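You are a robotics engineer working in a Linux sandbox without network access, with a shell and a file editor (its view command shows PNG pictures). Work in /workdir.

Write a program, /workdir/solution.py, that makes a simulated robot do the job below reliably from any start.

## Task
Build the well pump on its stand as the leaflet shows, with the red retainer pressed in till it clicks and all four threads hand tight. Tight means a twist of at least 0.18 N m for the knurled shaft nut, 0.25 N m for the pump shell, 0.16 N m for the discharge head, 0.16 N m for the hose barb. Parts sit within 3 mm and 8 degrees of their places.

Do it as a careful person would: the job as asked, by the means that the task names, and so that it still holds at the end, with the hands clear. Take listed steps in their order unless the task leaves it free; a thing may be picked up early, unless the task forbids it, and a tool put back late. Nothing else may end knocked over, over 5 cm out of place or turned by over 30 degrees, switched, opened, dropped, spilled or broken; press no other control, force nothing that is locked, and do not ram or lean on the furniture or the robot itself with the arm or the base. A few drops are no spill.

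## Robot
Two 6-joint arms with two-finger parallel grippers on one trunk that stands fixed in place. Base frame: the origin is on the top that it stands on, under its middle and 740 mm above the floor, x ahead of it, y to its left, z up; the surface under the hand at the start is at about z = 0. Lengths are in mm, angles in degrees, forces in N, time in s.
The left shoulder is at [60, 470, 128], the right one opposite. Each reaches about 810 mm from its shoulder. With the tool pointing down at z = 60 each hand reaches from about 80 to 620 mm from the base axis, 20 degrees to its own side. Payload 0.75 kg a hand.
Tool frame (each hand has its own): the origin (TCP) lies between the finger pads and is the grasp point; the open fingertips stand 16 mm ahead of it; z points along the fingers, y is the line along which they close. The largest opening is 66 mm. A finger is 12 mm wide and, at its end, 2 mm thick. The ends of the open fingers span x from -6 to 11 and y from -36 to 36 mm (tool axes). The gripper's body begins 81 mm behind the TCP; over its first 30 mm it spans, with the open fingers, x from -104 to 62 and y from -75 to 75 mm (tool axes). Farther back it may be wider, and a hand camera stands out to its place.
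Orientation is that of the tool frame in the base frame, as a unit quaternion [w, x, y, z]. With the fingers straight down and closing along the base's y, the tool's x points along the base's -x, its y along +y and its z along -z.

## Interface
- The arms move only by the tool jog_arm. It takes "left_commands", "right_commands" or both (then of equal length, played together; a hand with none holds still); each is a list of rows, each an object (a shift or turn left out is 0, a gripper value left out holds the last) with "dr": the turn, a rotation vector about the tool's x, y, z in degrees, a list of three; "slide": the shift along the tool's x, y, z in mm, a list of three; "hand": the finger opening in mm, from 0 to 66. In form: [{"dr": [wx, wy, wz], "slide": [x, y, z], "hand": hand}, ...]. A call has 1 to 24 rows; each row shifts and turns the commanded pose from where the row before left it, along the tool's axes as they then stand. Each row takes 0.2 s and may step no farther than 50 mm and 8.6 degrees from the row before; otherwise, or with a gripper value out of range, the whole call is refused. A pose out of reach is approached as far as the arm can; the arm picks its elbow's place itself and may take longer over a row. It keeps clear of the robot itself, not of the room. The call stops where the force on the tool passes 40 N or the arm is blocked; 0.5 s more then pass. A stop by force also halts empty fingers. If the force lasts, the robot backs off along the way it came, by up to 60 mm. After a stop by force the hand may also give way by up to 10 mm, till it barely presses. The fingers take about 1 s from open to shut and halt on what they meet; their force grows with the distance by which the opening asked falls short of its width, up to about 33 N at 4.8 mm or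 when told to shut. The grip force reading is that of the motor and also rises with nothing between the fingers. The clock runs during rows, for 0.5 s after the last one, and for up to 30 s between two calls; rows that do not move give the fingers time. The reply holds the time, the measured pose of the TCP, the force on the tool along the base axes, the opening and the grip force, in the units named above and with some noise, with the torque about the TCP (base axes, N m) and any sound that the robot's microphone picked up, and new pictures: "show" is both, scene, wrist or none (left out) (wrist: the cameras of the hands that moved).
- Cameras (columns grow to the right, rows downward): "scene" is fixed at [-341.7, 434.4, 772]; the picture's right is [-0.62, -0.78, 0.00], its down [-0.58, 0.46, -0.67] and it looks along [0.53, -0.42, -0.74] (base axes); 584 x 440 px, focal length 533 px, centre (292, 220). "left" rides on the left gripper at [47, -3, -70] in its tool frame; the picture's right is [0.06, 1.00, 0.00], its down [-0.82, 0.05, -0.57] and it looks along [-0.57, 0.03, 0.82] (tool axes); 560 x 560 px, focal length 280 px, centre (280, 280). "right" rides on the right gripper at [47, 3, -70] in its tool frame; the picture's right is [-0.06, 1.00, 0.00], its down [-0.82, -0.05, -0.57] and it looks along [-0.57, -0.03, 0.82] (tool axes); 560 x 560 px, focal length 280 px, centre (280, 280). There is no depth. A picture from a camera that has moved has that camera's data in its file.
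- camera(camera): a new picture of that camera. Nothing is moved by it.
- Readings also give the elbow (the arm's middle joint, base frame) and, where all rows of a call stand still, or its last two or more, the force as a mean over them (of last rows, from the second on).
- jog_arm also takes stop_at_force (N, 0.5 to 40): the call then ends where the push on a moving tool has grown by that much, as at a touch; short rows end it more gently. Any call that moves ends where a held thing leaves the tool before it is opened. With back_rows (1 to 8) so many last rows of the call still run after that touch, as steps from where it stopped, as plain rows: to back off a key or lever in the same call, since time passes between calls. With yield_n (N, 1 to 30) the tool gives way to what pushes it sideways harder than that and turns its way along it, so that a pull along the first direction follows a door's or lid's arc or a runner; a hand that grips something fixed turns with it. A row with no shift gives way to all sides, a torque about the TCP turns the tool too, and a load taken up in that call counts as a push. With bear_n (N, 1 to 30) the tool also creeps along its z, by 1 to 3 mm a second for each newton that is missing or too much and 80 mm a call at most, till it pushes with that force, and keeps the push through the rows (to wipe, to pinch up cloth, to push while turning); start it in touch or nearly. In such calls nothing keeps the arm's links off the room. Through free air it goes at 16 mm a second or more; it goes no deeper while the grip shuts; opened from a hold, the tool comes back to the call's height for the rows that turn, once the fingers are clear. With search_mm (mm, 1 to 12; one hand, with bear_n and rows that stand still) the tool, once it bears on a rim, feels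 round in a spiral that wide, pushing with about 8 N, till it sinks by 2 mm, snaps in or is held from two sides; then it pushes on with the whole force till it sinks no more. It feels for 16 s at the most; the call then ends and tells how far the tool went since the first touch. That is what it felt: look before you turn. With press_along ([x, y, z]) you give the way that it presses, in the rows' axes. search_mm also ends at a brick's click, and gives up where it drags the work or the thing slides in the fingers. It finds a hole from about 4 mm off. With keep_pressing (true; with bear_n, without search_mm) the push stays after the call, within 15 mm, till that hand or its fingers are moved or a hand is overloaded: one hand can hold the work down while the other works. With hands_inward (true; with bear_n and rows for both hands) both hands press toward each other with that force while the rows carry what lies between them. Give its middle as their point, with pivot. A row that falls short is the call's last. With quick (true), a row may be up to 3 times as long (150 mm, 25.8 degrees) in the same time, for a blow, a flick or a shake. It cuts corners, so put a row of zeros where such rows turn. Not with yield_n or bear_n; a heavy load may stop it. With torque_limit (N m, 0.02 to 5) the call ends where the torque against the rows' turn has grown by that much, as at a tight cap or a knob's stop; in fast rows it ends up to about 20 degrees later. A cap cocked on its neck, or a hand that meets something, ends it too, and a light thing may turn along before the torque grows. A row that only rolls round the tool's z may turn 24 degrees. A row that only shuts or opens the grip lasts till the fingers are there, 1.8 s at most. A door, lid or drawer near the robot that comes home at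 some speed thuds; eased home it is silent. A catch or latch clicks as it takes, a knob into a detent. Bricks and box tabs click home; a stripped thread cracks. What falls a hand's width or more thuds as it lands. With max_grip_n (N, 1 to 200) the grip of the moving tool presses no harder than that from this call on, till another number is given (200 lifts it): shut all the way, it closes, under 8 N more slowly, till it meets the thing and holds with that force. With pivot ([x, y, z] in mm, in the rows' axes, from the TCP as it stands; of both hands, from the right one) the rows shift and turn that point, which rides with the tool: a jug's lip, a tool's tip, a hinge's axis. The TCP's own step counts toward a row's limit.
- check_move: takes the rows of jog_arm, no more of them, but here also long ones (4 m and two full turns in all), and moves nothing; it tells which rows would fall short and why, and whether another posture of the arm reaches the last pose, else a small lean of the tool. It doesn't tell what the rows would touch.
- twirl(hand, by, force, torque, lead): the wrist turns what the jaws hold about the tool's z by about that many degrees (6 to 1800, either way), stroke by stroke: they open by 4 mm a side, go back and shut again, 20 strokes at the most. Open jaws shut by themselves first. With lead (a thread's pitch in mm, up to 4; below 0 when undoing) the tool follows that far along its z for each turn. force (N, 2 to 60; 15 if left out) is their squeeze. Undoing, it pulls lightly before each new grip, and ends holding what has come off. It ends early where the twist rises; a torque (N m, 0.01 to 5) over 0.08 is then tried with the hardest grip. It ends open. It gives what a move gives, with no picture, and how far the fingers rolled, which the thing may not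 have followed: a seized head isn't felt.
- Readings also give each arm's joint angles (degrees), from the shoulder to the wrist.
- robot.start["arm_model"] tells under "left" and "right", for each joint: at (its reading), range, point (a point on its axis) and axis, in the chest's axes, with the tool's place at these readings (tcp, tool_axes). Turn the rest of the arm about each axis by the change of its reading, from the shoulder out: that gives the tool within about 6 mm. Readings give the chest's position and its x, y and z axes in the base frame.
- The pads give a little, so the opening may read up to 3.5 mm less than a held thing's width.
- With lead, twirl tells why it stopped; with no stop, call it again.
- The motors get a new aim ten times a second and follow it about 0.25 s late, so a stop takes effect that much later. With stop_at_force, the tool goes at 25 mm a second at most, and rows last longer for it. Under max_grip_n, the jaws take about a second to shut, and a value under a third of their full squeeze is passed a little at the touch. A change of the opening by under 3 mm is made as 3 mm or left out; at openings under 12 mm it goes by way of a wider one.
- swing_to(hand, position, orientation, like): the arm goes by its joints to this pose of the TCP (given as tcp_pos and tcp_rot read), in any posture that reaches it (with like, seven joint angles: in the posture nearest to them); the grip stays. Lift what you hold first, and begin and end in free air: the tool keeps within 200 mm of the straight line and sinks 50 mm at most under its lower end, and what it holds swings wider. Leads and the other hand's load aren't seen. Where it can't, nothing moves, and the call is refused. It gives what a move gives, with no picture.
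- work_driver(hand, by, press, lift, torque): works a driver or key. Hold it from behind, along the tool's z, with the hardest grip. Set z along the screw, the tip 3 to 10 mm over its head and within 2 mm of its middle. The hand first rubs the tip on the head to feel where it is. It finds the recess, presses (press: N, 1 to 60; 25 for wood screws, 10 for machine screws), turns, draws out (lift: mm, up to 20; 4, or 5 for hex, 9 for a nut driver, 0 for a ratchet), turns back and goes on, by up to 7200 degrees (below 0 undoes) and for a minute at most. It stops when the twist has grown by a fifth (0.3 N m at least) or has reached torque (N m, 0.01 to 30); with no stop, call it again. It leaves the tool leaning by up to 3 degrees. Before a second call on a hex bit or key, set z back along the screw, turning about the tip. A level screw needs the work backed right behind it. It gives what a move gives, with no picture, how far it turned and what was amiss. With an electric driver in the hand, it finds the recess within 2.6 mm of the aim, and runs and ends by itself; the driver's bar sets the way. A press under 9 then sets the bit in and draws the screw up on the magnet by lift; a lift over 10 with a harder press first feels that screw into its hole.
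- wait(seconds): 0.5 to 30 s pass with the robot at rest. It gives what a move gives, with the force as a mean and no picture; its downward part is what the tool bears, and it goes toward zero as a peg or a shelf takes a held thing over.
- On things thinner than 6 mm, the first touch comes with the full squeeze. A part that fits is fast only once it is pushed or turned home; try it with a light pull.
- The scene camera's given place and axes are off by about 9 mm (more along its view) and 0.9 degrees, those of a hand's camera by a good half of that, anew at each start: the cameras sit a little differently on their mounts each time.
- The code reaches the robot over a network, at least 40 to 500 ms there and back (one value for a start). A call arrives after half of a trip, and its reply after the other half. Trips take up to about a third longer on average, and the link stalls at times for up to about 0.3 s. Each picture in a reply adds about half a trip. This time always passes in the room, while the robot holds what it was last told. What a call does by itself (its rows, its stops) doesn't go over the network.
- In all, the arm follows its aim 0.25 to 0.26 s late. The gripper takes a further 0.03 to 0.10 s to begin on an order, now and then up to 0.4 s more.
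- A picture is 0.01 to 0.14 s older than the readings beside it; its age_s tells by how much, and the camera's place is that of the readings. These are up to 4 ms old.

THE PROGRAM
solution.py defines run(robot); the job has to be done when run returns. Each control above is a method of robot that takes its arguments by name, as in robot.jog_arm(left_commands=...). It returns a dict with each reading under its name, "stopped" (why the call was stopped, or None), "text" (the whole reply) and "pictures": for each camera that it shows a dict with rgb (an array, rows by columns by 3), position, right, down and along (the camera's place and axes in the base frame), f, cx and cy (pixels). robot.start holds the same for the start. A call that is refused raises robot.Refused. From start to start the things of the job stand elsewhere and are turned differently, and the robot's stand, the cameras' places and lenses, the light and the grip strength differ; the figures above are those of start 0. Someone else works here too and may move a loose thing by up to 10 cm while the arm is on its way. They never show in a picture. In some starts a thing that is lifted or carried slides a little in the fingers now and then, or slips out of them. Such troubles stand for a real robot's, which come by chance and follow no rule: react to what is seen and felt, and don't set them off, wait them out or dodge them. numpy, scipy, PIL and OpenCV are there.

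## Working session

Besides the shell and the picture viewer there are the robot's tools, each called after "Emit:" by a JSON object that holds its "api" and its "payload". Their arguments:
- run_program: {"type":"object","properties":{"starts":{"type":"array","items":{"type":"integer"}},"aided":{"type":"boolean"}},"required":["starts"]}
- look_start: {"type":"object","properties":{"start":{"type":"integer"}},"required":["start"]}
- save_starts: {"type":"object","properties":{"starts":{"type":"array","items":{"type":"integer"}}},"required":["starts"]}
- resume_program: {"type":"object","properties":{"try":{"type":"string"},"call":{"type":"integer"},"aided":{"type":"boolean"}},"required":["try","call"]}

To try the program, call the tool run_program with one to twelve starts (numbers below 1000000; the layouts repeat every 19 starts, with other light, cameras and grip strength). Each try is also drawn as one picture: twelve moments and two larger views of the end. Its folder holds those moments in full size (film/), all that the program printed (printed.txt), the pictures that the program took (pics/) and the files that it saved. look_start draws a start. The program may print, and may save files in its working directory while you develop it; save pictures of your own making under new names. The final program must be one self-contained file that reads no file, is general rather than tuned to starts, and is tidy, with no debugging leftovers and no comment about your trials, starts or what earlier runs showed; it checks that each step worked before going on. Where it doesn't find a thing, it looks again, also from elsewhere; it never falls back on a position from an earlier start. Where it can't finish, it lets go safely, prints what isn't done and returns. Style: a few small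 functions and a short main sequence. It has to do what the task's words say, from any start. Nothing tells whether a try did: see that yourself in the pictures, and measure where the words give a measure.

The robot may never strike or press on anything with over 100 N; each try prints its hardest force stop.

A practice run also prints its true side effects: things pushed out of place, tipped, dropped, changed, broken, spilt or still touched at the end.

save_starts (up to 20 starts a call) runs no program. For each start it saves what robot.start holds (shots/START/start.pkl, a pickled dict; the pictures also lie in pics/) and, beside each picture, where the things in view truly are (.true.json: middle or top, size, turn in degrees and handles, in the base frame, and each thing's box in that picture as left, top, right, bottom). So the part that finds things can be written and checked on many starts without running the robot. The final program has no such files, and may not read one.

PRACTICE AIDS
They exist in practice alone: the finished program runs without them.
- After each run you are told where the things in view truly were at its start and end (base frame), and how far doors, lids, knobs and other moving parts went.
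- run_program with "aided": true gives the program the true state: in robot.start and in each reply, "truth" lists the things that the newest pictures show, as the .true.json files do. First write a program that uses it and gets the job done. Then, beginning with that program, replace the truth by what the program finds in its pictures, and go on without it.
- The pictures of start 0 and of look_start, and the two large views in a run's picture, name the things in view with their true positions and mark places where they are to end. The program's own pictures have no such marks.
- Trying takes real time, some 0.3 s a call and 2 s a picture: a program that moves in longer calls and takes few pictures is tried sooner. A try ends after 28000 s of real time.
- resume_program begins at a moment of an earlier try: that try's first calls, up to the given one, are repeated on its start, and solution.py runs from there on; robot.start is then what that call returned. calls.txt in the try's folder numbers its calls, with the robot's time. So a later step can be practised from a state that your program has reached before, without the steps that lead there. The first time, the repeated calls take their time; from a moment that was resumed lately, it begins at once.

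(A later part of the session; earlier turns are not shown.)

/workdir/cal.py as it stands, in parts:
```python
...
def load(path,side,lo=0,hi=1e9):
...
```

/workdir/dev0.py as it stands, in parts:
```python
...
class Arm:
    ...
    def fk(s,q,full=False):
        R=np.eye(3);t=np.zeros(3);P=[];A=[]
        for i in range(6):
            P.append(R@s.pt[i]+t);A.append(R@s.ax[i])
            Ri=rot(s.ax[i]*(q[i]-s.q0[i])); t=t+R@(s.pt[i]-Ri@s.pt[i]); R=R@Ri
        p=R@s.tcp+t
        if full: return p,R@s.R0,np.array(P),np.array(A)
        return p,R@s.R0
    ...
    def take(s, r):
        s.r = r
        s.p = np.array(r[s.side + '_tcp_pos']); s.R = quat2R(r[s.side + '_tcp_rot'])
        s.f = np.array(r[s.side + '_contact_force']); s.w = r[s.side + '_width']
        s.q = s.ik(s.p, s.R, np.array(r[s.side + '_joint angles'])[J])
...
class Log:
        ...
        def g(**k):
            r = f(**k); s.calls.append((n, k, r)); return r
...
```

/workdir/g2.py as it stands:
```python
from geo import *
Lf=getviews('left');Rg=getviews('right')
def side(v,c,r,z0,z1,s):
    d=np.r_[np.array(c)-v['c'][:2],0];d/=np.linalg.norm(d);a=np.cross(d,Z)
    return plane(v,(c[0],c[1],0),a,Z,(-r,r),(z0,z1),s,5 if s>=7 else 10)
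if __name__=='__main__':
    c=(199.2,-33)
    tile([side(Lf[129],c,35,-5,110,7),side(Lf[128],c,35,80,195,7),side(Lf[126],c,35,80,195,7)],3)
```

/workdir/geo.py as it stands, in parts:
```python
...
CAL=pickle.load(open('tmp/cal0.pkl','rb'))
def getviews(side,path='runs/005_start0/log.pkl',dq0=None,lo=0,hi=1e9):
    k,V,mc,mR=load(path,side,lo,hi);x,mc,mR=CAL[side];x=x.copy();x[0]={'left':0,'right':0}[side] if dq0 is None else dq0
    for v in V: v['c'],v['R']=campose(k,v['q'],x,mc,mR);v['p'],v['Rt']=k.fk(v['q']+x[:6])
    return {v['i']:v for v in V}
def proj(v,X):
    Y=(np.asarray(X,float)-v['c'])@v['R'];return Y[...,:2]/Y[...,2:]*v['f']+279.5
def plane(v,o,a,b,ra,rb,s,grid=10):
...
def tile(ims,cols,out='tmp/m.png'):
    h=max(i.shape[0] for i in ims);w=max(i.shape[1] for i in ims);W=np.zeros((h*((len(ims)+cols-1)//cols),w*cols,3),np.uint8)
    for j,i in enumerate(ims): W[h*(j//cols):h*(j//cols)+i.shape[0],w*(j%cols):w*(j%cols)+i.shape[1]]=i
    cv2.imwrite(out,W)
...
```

View /workdir/tmp/m.png

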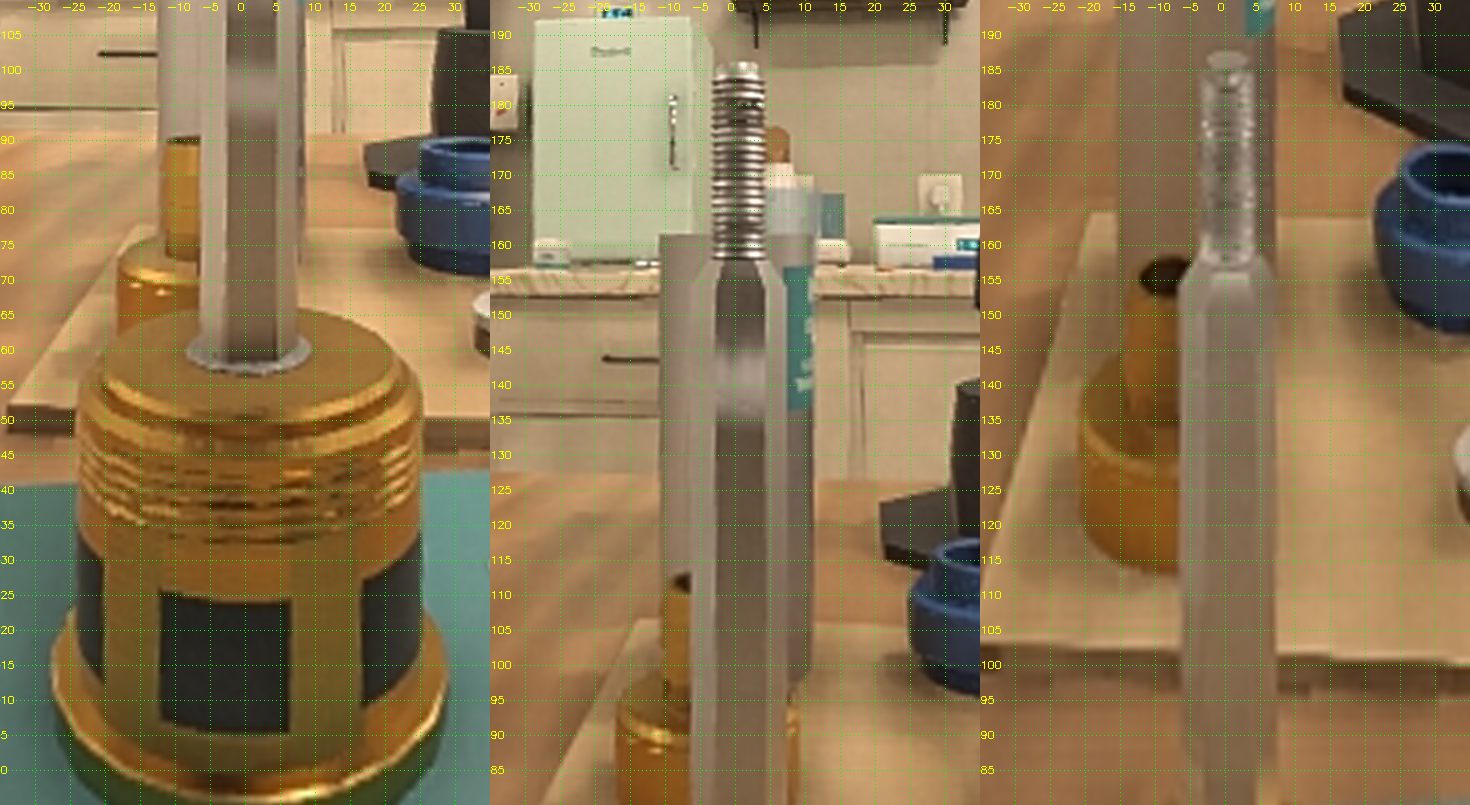

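```bash
cd /workdir; cat > g3.py <<'EOF'
from g2 import *
from scipy.optimize import minimize
from scipy.ndimage import map_coordinates
def prep(v):
    if 'g' not in v:
        L=np.log(v['rgb'].astype(np.float32)+12);C=np.dstack([L.mean(2),1.5*(L[...,0]-L[...,1]),1.5*(L[...,1]-L[...,2])]);C=cv2.GaussianBlur(C,(0,0),.7)
        v['g']=np.dstack([cv2.Sobel(C,-1,1,0,ksize=1),cv2.Sobel(C,-1,0,1,ksize=1)])/2
    return v['g']
def circ(v,c,r,z,n=90):
    t=np.arange(n)*2*np.pi/n;r=np.asarray(r,float)[...,None];z=np.asarray(z,float)[...,None]
    P=np.stack(np.broadcast_arrays(c[0]+r*np.cos(t),c[1]+r*np.sin(t),z+0*t),-1);uv=proj(v,P).astype(np.float32);d=np.roll(uv,-1,-2)-np.roll(uv,1,-2);d/=np.linalg.norm(d,axis=-1,keepdims=True)+1e-9
    u=uv.reshape(-1,n,2);G=prep(v);g=np.concatenate([cv2.remap(G[...,:3].copy(),u[...,0],u[...,1],cv2.INTER_LINEAR),cv2.remap(G[...,3:].copy(),u[...,0],u[...,1],cv2.INTER_LINEAR)],-1).reshape(*uv.shape[:-1],6)
    gn=np.linalg.norm(g[...,:3]*d[...,1:]-g[...,3:]*d[...,:1],axis=-1);gt=np.linalg.norm(g[...,:3]*d[...,:1]+g[...,3:]*d[...,1:],axis=-1)
    return (np.sqrt(gn)-np.sqrt(gt)).mean(-1)
def axis(vs,c,rings):
    best=None
    for dx in np.arange(-6,6.1,1.):
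        for dy in np.arange(-6,6.1,1.):
            s=sum(circ(v,(c[0]+dx,c[1]+dy),*np.array(rings).T).sum() for v in vs)
            if best is None or s>best[0]:best=(s,c[0]+dx,c[1]+dy)
    f=minimize(lambda x:-sum(circ(v,x[:2],x[2::2],x[3::2]).sum() for v in vs),np.r_[best[1:],np.ravel(rings)],method='Nelder-Mead',options=dict(initial_simplex=np.r_[best[1:],np.ravel(rings)]+np.vstack([np.zeros(2+2*len(rings)),np.eye(2+2*len(rings))*.5])))
    return f.x
if __name__=='__main__':
    ims=[]
    for name,vs,c,rings,sv,r,z1 in [('diff',[Lf[136],Lf[137]],(175,216),[(10.3,30),(24.5,27)],[Lf[137]],28,38),
        ('imp',[Lf[138],Lf[139],Lf[135]],(116,120),[(20,16),(9.5,28)],[Lf[135]],28,38),('imp2',[Lf[138],Lf[139]],(44,148),[(20,16),(9.5,28)],[Lf[139]],28,38),
        ('sleeve',[Lf[133],Lf[136],Lf[137]],(175,161),[(9.5,20),(5,20)],[Lf[137]],28,38),('nut',[Lf[138],Lf[139]],(-10,127),[(14,20),(4.3,20)],[Lf[139]],28,38),
        ('screen',[Rg[141],Rg[142],Rg[143],Rg[146]],(57,-181),[(28,34),(25.5,34)],[Rg[143]],35,50),
        ('head',[Rg[141],Rg[145],Rg[146],Rg[147]],(130,-270),[(17,50),(20,50)],[Rg[145]],35,60),
        ('poppet',[Rg[141],Rg[142],Rg[144],Rg[145]],(125,-182),[(14,24),(5,50)],[Rg[144]],28,60),
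        ('barb',[Rg[144],Rg[145],Rg[148]],(218,-182),[(11,64),(8,64)],[Rg[145]],35,75),
        ('ret',[Rg[146],Rg[147]],(-10,-290),[(17,15)],[Rg[146]],35,45)]:
        x=axis(vs,c,rings);print(name,x)
        ims+= [side(v,x[:2],r,-8,z1,7) for v in sv]
    tile(ims[:5],5);tile(ims[5:],3,'tmp/m2.png')
EOF
python3 g3.py
```

```text
diff [174.73 215.88  10.21  30.26  24.7   27.6 ]
imp [116.38 120.16  20.1   16.2    9.47  27.76]
imp2 [ 44.4  148.74  19.99  16.61   9.36  27.74]
sleeve [175.13 161.31   9.33  20.07   4.35  19.48]
nut [ -9.84 127.58  14.06  20.46   4.45  19.9 ]
screen [  56.41 -181.83   28.     34.98   25.07   34.02]
head [ 125.77 -270.85   15.89   49.21   20.     49.36]
poppet [ 124.26 -181.44   13.97   21.1     5.95   50.13]
barb [ 214.55 -180.05    8.73   66.76    8.74   66.77]
ret [ -14.98 -297.07   16.38   15.27]
```

View /workdir/tmp/m.png

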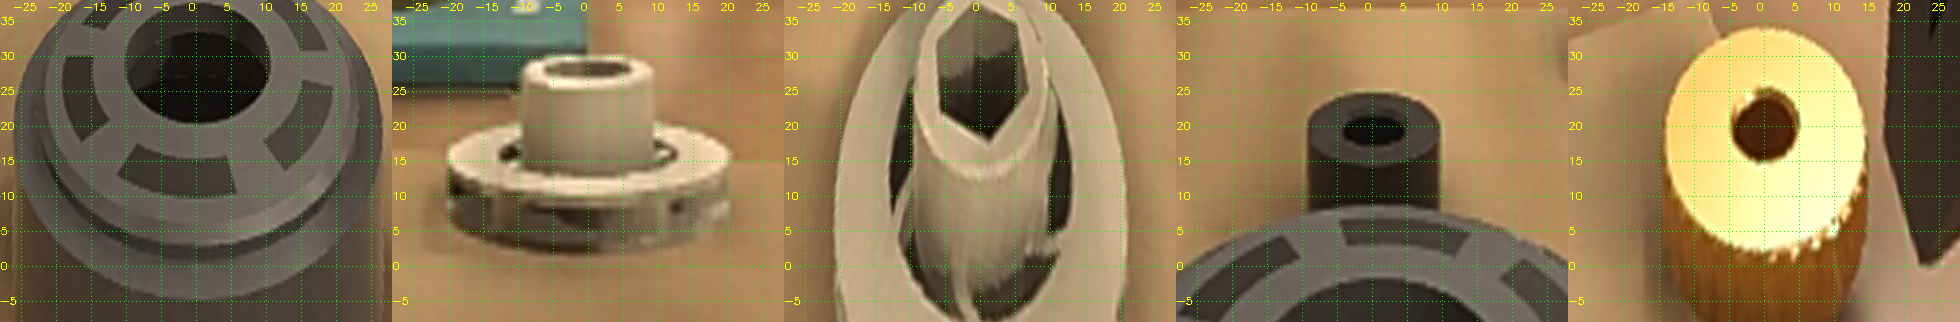

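View /workdir/tmp/m2.png

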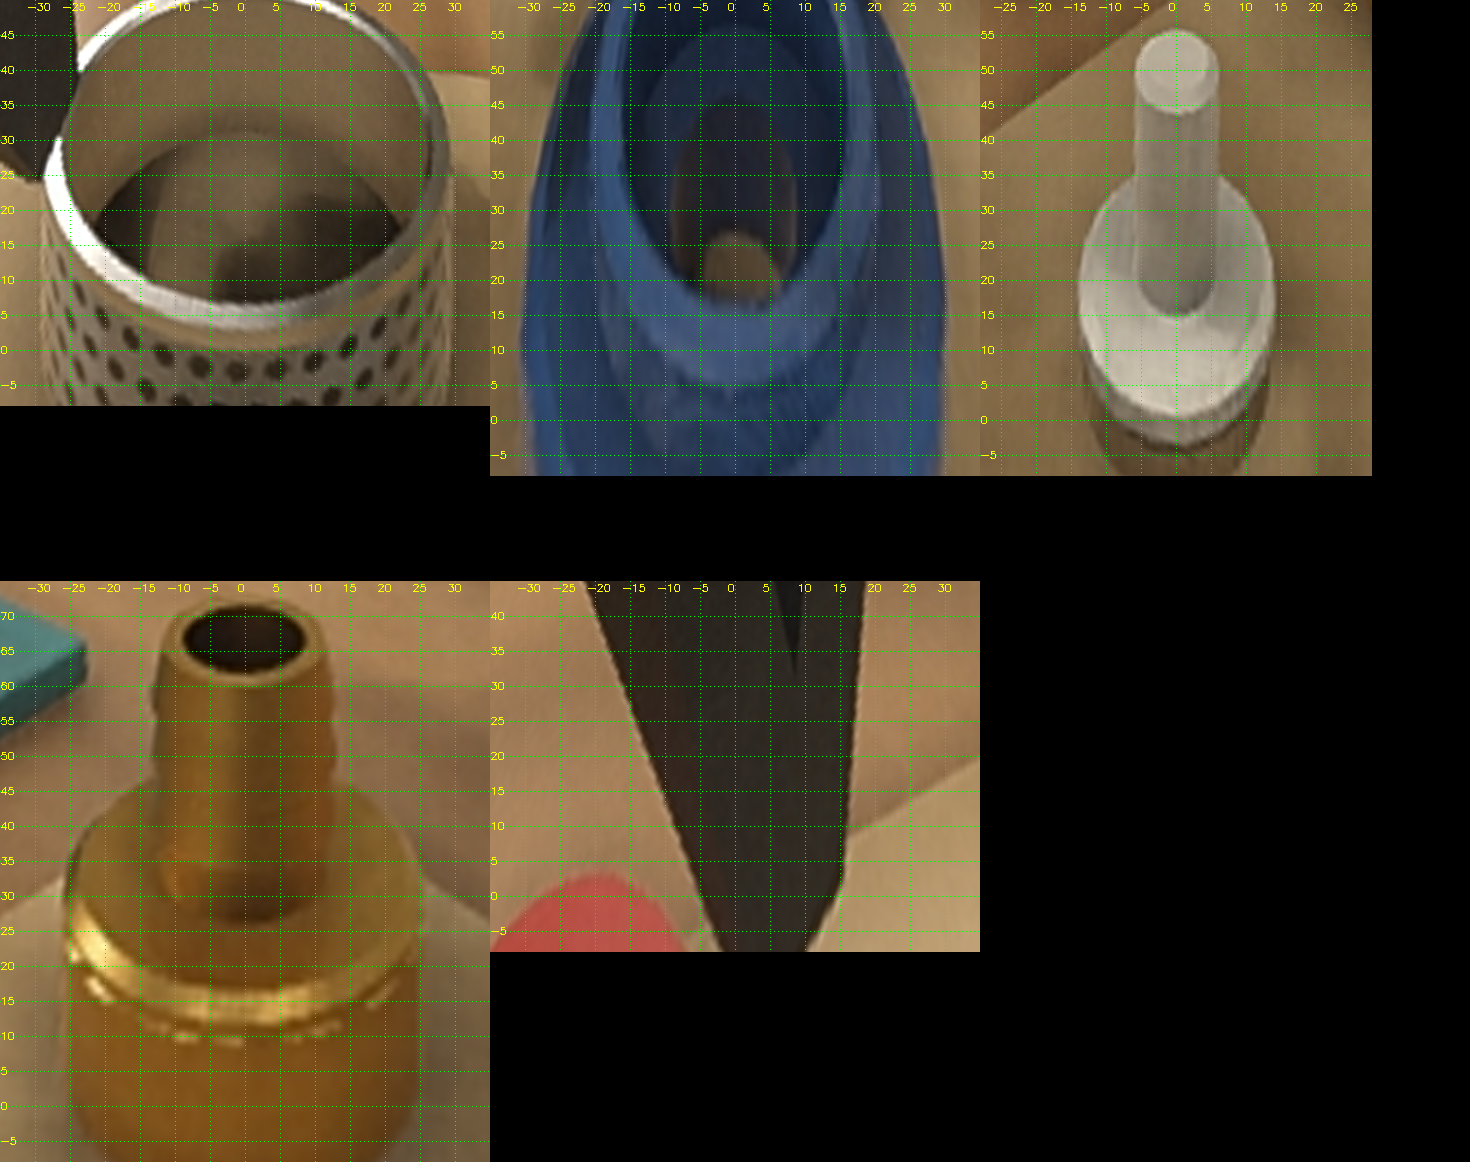

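```bash
cd /workdir
cat > g4.py <<'EOF'
from geo import *
Lf=getviews('left',dq0=.41);Rg=getviews('right',dq0=-.88)
L=pickle.load(open('runs/005_start0/log.pkl','rb'));k=load('runs/005_start0/log.pkl','left')[0];x=CAL['left'][0].copy();x[0]=.41
ims=[]
for i,mode in ((117,'xz'),(123,'xz'),(121,'yz')):
    k.take(L[i][2]);p,R=k.fk(k.q+x[:6]);print(i,k.w)
    if mode=='xz':
        sg=np.sign((Rg[i]['c']-p)@R[:,1]);ims.append(plane(Rg[i],p+R[:,1]*sg*k.w/2,R[:,0],-R[:,2],(-115,75),(-25,190),3))
    else: ims.append(plane(Rg[i],p,R[:,1],-R[:,2],(-95,95),(-25,190),3))
ims=[np.uint8(255*(i/255.)**.6) for i in ims]
for v,sg in((Lf[133],1),(Lf[133],-1),(Rg[146],1)):
    ims.append(np.uint8(255*(plane(v,v['p']+v['Rt'][:,1]*33*sg,v['Rt'][:,0],-v['Rt'][:,2],(-35,35),(-25,55),8,5)/255.)**.6))
tile(ims,3)
EOF
python3 g4.py
```

```text
117 66.1
123 29.9
121 66.1
```

View /workdir/tmp/m.png

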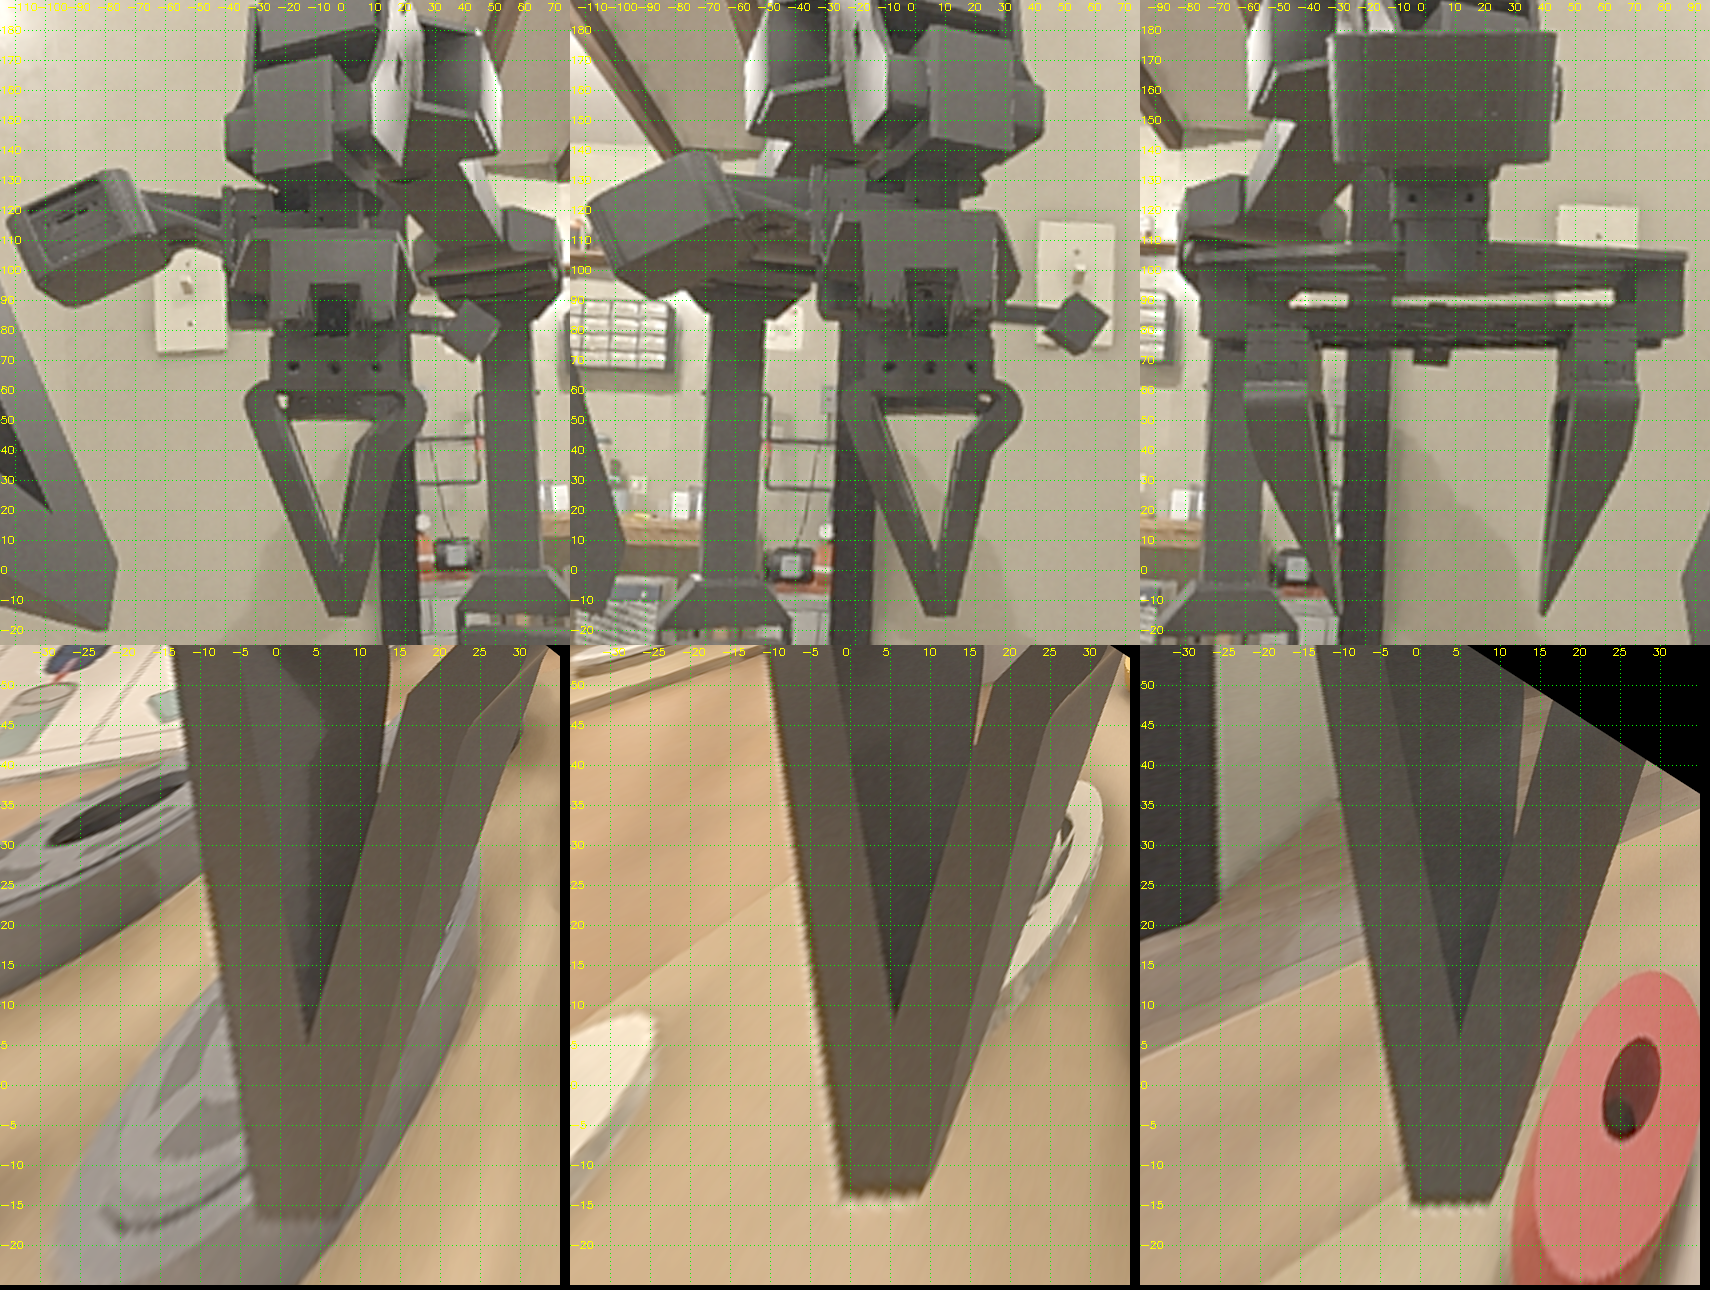

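```bash
cd /workdir
mkdir -p src; cat > src/a_head.py <<'EOF'
"""Builds the well pump on its stand.

Each arm first calibrates itself from its own pictures. Every part is then found and measured by fitting its
outline to the hand camera's pictures, picked, measured again in the fingers, and brought onto the pump's axis.
Lengths are in mm, angles in degrees; a pose is a 4 x 4 matrix in the base frame.
"""
import cv2
import numpy as np
from scipy.spatial.transform import Rotation

X, Y, Z = np.eye(3)


class Trouble(Exception):
    """A step did not work."""


# ---------------------------------------------------------------- poses

def turn(vector):
    """The pose that turns by a rotation vector."""
    T = np.eye(4)
    T[:3, :3] = cv2.Rodrigues(np.radians(np.asarray(vector, float)))[0]
    return T


def shift(vector):
    T = np.eye(4)
    T[:3, 3] = vector
    return T


def pose(position, axes):
    T = shift(position)
    T[:3, :3] = Rotation.from_matrix(axes).as_matrix()
    return T


def inverse(T):
    return np.linalg.inv(T)


def apply(T, points):
    return np.asarray(points, float) @ T[:3, :3].T + T[:3, 3]


def turn_of(T):
    return Rotation.from_matrix(T[:3, :3]).as_rotvec(degrees=True)


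def gap(A, B):
    """The shift and the turn, along the base axes, that lead from pose A to pose B."""
    return np.r_[B[:3, 3] - A[:3, 3], turn_of(B @ inverse(A))]


def nudged(T, step):
    """T shifted and turned about its own origin, along the base axes."""
    return shift(T[:3, 3] + step[:3]) @ turn(step[3:]) @ shift(-T[:3, 3]) @ T


def tool(position, yaw, pitch=0.0):
    """The tool pointing down, its camera facing the way of yaw, the fingers swung that way by pitch."""
    return shift(position) @ turn(Z * yaw) @ turn(Y * (180 - pitch))


def wrap(angle, period=360.0):
    return (angle + period / 2) % period - period / 2


def length(vector):
    return np.linalg.norm(vector, axis=-1)


def tilt_of(T):
    return np.degrees(np.arccos(np.clip(T[2, 2], -1, 1)))


def yaw_of(vector):
    return np.degrees(np.arctan2(vector[1], vector[0]))

EOF
cat > src/b_arm.py <<'EOF'

# ---------------------------------------------------------------- arms

STICTION = np.array([0.26, 0.39, 0.46, 0.11, 0.11, 0.33])   # how far each joint trails its command
FULL_OPEN = 66.0


class Arm:
    """One arm. Its true joint angles are the read ones plus offsets that calibrate() finds."""

    def __init__(self, robot, side):
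        self.robot, self.side = robot, side
        self.sign = 1 if side == 'left' else -1
        model = robot.start['arm_model'][side]
        points = np.array(model['point'] + [model['tcp']]) + robot.start['chest position'][2] * Z
        self.shoulder = points[1]
        self.links = length(np.diff(points[[1, 3, 5, 7]], axis=0))
        self.offsets, self.mount_error = np.zeros(6), np.eye(4)
        self.angles, self.lag = np.zeros(6), np.zeros(6)
        self.read(robot.start)
        self.command = self.angles - self.sag(self.angles)

    def chain(self, angles):
        """The poses of the elbow, the wrist and the tool."""
        upper, fore, hand = (shift(Z * link) for link in self.links)
        elbow = shift(self.shoulder) @ turn(Z * angles[0]) @ turn(Y * angles[1]) @ upper
        wrist = elbow @ turn(Y * angles[2]) @ fore
        return elbow, wrist, wrist @ turn(Z * angles[3]) @ turn(Y * angles[4]) @ turn(Z * angles[5]) @ hand

    def forward(self, angles):
        return self.chain(angles)[2]

    def solve(self, T, near=None):
        """The joint angles for a tool pose, elbow up; beyond reach the arm is stretched."""
        upper, fore, hand = self.links
        wrist = T[:3, 3] - hand * T[:3, 2] - self.shoulder
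        span = min(length(wrist), upper + fore - 0.01)
        bend = np.arccos((span ** 2 - upper ** 2 - fore ** 2) / (2 * upper * fore))
        lean = np.arctan2(length(wrist[:2]), wrist[2]) - np.arctan2(fore * np.sin(bend), upper + fore * np.cos(bend))
        arm = np.r_[yaw_of(wrist), np.degrees([lean, bend])]
        R = (turn(Z * arm[0]) @ turn(Y * (arm[1] + arm[2]))).T @ T
        angles = np.r_[arm, yaw_of(R[:, 2]), tilt_of(R), yaw_of([-R[2, 0], R[2, 1]])]
        if near is not None:
            angles[5] = near[5] + wrap(angles[5] - near[5])
        return angles

    @staticmethod
    def sag(angles):
        """How far the shoulder and the elbow give way under the arm's weight."""
        upper, fore = np.sin(np.radians([angles[1], angles[1] + angles[2]]))
        return np.array([0, 0.75 * upper + 0.55 * fore, 0.65 * fore, 0, 0, 0])

    def read(self, reply):
        w, x, y, z = reply[self.side + '_tcp_rot']
        read = pose(reply[self.side + '_tcp_pos'], Rotation.from_quat([x, y, z, w]).as_matrix())
        self.angles = self.solve(read, self.angles)
        self.width = reply[self.side + '_width']
        self.reply = reply

    @property
    def pose(self):
        return self.forward(self.angles + self.offsets)

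    @property
    def aim(self):
        """Where the tool would come to rest if nothing held it back."""
        return self.forward(self.command + self.sag(self.command) - self.lag + self.offsets)

    def rows(self, path):
        """The rows for a path of true joint angles, each joint led ahead by what it trails."""
        rows = []
        for angles in path:
            wanted = angles - self.offsets - self.sag(angles - self.offsets)
            step = wanted - (self.command - self.lag)
            moving = abs(step) > 0.04
            self.lag = np.where(moving, STICTION * np.sign(step), self.lag)
            command = np.where(moving, wanted + self.lag, self.command)
            move = inverse(self.forward(self.command)) @ self.forward(command)
            rows.append({'slide': move[:3, 3].round(3).tolist(), 'dr': turn_of(move).round(4).tolist()})
            self.command = command
        return rows

    def jog(self, rows, touching=False, look=False, **options):
        """Plays rows. Returns False if they were cut short."""
        for first in range(0, len(rows), 24):
            show = 'wrist' if look and first + 24 >= len(rows) else 'none'
            reply = self.robot.jog_arm(**{self.side + '_commands': rows[first:first + 24]}, show=show, **options)
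            self.read(reply)
            cut = bool(reply['stopped']) or 'out of reach' in reply['text']
            if cut:
                dbg('CUT', self.side, [l for l in reply['text'].split('\n') if 'stopped' in l or 'reach' in l])  #DBG
                self.command, self.lag = self.angles, np.zeros(6)
                return False
        if not touching:
            self.command = self.angles - self.sag(self.angles) + self.lag
        return True

    def line(self, *poses, step=30.0):
        """Joint angles along straight lines through the poses."""
        path, start = [self.command + self.sag(self.command) - self.lag + self.offsets], self.aim
        for end in poses:
            way = gap(start, end)
            count = int(np.ceil(max(length(way[:3]) / step, length(way[3:]) / 6, 0.01)))
            for k in range(count):
                path.append(self.solve(nudged(start, way * (k + 1) / count), path[-1]))
            start = end
        return path[1:]

    def sweep(self, end, start=None):
        """Joint angles on the direct way to other joint angles."""
        start = self.angles + self.offsets if start is None else start
        probes = [self.forward(angles) for angles in np.linspace(start, end, 9)]
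        steps = np.array([gap(a, b) for a, b in zip(probes, probes[1:])])
        count = int(np.ceil(8 * max(length(steps[:, :3]).max() / 38, length(steps[:, 3:]).max() / 7, 0.01)))
        return list(np.linspace(start, end, count + 1)[1:])

    def follow(self, path, hand=None, rest=1, **options):
        rows = self.rows(path) + [{'slide': [0, 0, 0]}] * rest
        if hand is not None:
            rows[0] = dict(rows[0], hand=float(hand))
        return self.jog(rows, **options)

    def go(self, *poses, step=30.0, **options):
        return self.follow(self.line(*poses, step=step), **options)

    def swing(self, T, **options):
        return self.follow(self.sweep(self.solve(T)), **options)

    def trim(self, T, tolerance=0.5, tries=3):
        """Takes out what is left of the error, mainly with the wrist, whose joints stick least."""
        for _ in range(tries):
            error = gap(self.pose, T)
            dbg('trim', error)  #DBG
            if length(error[:2]) < tolerance and abs(error[2]) < 2.5 * tolerance and length(error[3:]) < 1.2:
                return
            now = self.angles + self.offsets
            weights = np.array([4, 4, 1.2, 1.5, 1.5, 1])
            J = np.array([gap(self.pose, self.forward(now + d)) for d in np.eye(6) * 0.1]).T * 10 * weights[:, None]
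            step = np.linalg.solve(J.T @ J + np.diag([6, 6, 6, 0.01, 0.01, 0.01]), J.T @ (error * weights))
            step[:3] *= abs(step[:3]) > 0.12
            step[3:] = np.linalg.lstsq(J[:, 3:], error * weights - J[:, :3] @ step[:3], rcond=None)[0]
            self.follow([now + step])

    def picture(self):
        """The hand camera's picture of this moment."""
        if self.side not in self.reply.get('pictures', {}):
            self.reply = dict(self.reply, pictures=self.robot.camera(camera=self.side)['pictures'])
        return self.reply['pictures'][self.side]

    def look(self):
        return View(self.picture(), self)

EOF
cat > src/c_calib.py <<'EOF'

# ---------------------------------------------------------------- calibration

def camera_of(picture):
    return pose(picture['position'], np.array([picture['right'], picture['down'], picture['along']]).T)


def feature_matches(pictures):
    """Points seen twice: the two pictures' numbers and the two lines of sight in the camera's axes."""
    sift = cv2.SIFT_create(1500, contrastThreshold=0.02, enable_precise_upscale=True)
    found, matches = [], []
    for i, picture in enumerate(pictures):
        points, looks = sift.detectAndCompute(cv2.cvtColor(picture['rgb'], cv2.COLOR_RGB2GRAY), None)
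        pixels = np.array([p.pt for p in points]) + 0.5 - (picture['cx'], picture['cy'])
        rays = np.c_[pixels / picture['f'], np.ones(len(points))]
        for j, (other_rays, other_looks) in enumerate(found):
            for best, second in cv2.BFMatcher().knnMatch(looks, other_looks, k=2):
                a, b = rays[best.queryIdx], other_rays[best.trainIdx]
                if best.distance < 0.7 * second.distance and length(a - b) > 0.015:
                    matches.append([i, j, *a, *b])
        found.append((rays, looks))
    matches = np.array(matches)
    return matches[:, 0].astype(int), matches[:, 1].astype(int), matches[:, 2:5], matches[:, 5:]


def calibrate(arm, shots):
    """Finds the joint offsets and the camera's true mount under which matched lines of sight meet."""
    first, second, rays_a, rays_b = feature_matches([picture for _, picture in shots])
    mounts = [inverse(arm.forward(angles)) @ camera_of(picture) for angles, picture in shots]

    def misses(values):
        error = nudged(np.eye(4), values[6:])
        cameras = np.array([arm.forward(angles + values[:6]) @ error @ mount
                            for (angles, _), mount in zip(shots, mounts)])
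        a = np.einsum('nij,nj->ni', cameras[first, :3, :3], rays_a)
        b = np.einsum('nij,nj->ni', cameras[second, :3, :3], rays_b)
        base = cameras[first, :3, 3] - cameras[second, :3, 3]
        line_a = np.einsum('nji,nj->ni', cameras[first, :3, :2], np.cross(base, b))
        line_b = np.einsum('nji,nj->ni', cameras[second, :3, :2], np.cross(base, a))
        return shots[0][1]['f'] * (np.cross(base, b) * a).sum(1) / np.hypot(length(line_a), length(line_b) + 1e-6)

    expected = np.array([0.01, 0.5, 0.5, 2, 2, 2, 5, 5, 5, 0.5, 0.5, 0.5])
    pairs = first * len(shots) + second
    share = np.minimum(1, 40 / np.bincount(pairs)[pairs])
    values = np.zeros(12)
    for scale in (10, 10, 8, 5, 3, 2, 1.5, 1, 1, 0.7, 0.7, 0.7):
        miss = misses(values)
        J = np.array([(misses(values + d) - miss) * 1e3 for d in np.eye(12) * 1e-3]).T
        weight = share / (2 * scale * (1 + (miss / scale) ** 2)) ** 2
        normal = J.T @ (J * weight[:, None]) + np.diag(expected ** -2.0)
        values -= np.linalg.solve(normal, J.T @ (weight * miss) + values / expected ** 2)
    arm.offsets, arm.mount_error = values[:6], nudged(np.eye(4), values[6:])
    dbg('calib', arm.side, values, len(miss), (abs(miss) < 1).sum(), np.median(abs(miss)[abs(miss) < 2]), np.sqrt(np.diag(inverse(normal))))  #DBG
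    return (abs(miss) < 1).sum() > 150

EOF
cat > src/z_dev.py <<'EOF'

import pickle, traceback, time
np.set_printoptions(precision=2, suppress=True, linewidth=220)
class Log:
    def __init__(s, robot):
        s._r = robot; s.start = robot.start; s.Refused = robot.Refused; s.calls = [('start', {}, robot.start)]
    def __getattr__(s, n):
        f = getattr(s._r, n)
        def g(**k):
            r = f(**k); s.calls.append((n, k, r)); return r
        return g
_LOG = {'robot': None, 'lines': [], 'data': []}
def dbg(*a):
    r = _LOG['robot']
    head = '' if r is None else '%d %.0fs ' % (len(r.calls) - 1, next(c[2]['time'] for c in r.calls[::-1] if 'time' in c[2]))
    line = head + ' '.join(('%.2f' % x if isinstance(x, (float, np.floating)) else ' '.join(str(x).split())) for x in a)
    if r is None:
        if _LOG.get('echo', True): print(line)
    else: _LOG['lines'].append(line)
def keep(*a):
    r = _LOG['robot']
    if r is not None: _LOG['data'].append((len(r.calls) - 1,) + a)
def logged(main):
    def run(robot):
        robot = _LOG['robot'] = Log(robot); _LOG['lines'].clear(); _LOG['data'].clear()
        try: main(robot)
        except Exception:
            dbg(traceback.format_exc()); print(traceback.format_exc()[-600:])
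        finally:
            open('dbg.txt', 'w').write('\n'.join(_LOG['lines']) + '\n')
            pickle.dump(robot.calls, open('log.pkl', 'wb')); pickle.dump(_LOG['data'], open('data.pkl', 'wb'))
    return run
EOF
cat > build.py <<'EOF'
import sys,glob,re
def source(extra=None,final=False):
    s=''.join(open(f).read() for f in sorted(glob.glob('/workdir/src/[a-y]_*.py')))
    if final: return ''.join(l for l in s.splitlines(True) if not l.rstrip().endswith('#DBG'))
    s+=open('/workdir/src/z_dev.py').read()
    if extra: s+='\n'+open(extra).read()
    return s
if __name__=='__main__':
    a=sys.argv[1] if len(sys.argv)>1 else None
    s=source(final=True) if a=='final' else source(a)+'\nrun = logged(run)\n'
    compile(s,'solution.py','exec');open('/workdir/solution.py','w').write(s);open('/workdir/lib.py','w').write(source())
EOF
cat > e1.py <<'EOF'
TOUR = [(200, 240, 250, 0, -10), (60, 210, 250, 0, -10), (110, 200, 225, -60, 0), (130, 190, 225, -135, -5), (170, 130, 215, -115, 35), (190, 110, 215, -75, 20), (180, 150, 215, -35, 40), (210, 170, 215, 10, 10), (150, 220, 215, -75, 45), (170, 220, 240, -45, -15)]
def run(robot):
    arms = [Arm(robot, 'left'), Arm(robot, 'right')]
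    for arm in arms:
        dbg(arm.links, arm.shoulder, arm.angles, robot.start[arm.side + '_joint angles'])
        arm.go(shift([-20, 0, 25]) @ arm.pose, tool([200, 260 * arm.sign, 250], 0, 0))
    for arm in arms[::-1]:
        shots = []
        for x, y, z, yaw, pitch in TOUR:
            T = tool([x, y * arm.sign, z], yaw * arm.sign, pitch)
            arm.swing(T, rest=2, look=True); shots.append((arm.angles, arm.picture()))
            dbg(gap(arm.pose, T), arm.angles, arm.chain(arm.angles)[0][:3, 3])
        calibrate(arm, shots); keep('calib', arm.side, arm.offsets, arm.mount_error)
        for k in range(3):
            T = tool([150 + 20 * k, arm.sign * 80, 235], -arm.sign * (50 + 20 * k), 15)
            arm.swing(T); arm.trim(T, 0.3, 4); dbg('end', gap(arm.pose, T))
        arm.swing(tool([200, 260 * arm.sign, 250], -30 * arm.sign, 0))
EOF
python3 build.py e1.py; python3 -c "
from lib import *
class Rb: pass
L=pickle.load(open('runs/005_start0/log.pkl','rb'));rb=Rb();rb.start=L[0][2]
for side in ('left','right'):
    a=Arm(rb,side);E=[]
    for n,k,r in L:
        a.read(r);E.append(a.angles-np.array(r[side+'_joint angles'])[[0,1,3,4,5,6]]*np.array([-a.sign,1,1,-a.sign,1,-a.sign]))
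    print(a.links,a.shoulder,np.mean(E,0),np.std(E,0))
    exec(open('e1.py').read().split('\n')[0])
    for x,y,z,yaw,pitch in TOUR:
        q=a.solve(tool([x, y * a.sign, z], yaw * a.sign, pitch))
        if side=='left':print(q.round(0),a.chain(q)[0][:3,3].round(0))
"
```

```text
[305.92 300.03 199.83] [ 60. 470. 128.] [ -0.    11.2  -11.21   0.01  -0.03  -0.06] [0.05 0.04 0.05 0.07 0.06 0.09]
[-53.  -2.  90.  -8.  99. -54.] [ 53. 479. 434.]
[-82.  -7.  94. -10.  94. -83.] [ 55. 507. 432.]
[-80.  -5.  96.   0.  88. -20.] [ 55. 495. 433.]
[-79.  -0.  92.   4.  91.  56.] [ 60. 472. 434.]
[-56.  -2. 103. -33.  64.  70.] [ 54. 479. 434.]
[-69.   3.  93.  -2.  64.   7.] [ 66. 455. 433.]
[-87.  -9. 111.  37.  57. -67.] [ 57. 517. 430.]
[-69.   5.  89.  10.  84. -80.] [ 70. 444. 433.]
[-65. -35. 129. -11.  41.  15.] [-14. 627. 380.]
[-63.   4.  86.  -5. 104. -18.] [ 70. 451. 433.]
[305.86 300.05 199.76] [  60. -470.  128.] [  0.01  11.21 -11.21  -0.01  -0.04   0.04] [0.05 0.04 0.05 0.08 0.05 0.09]
```

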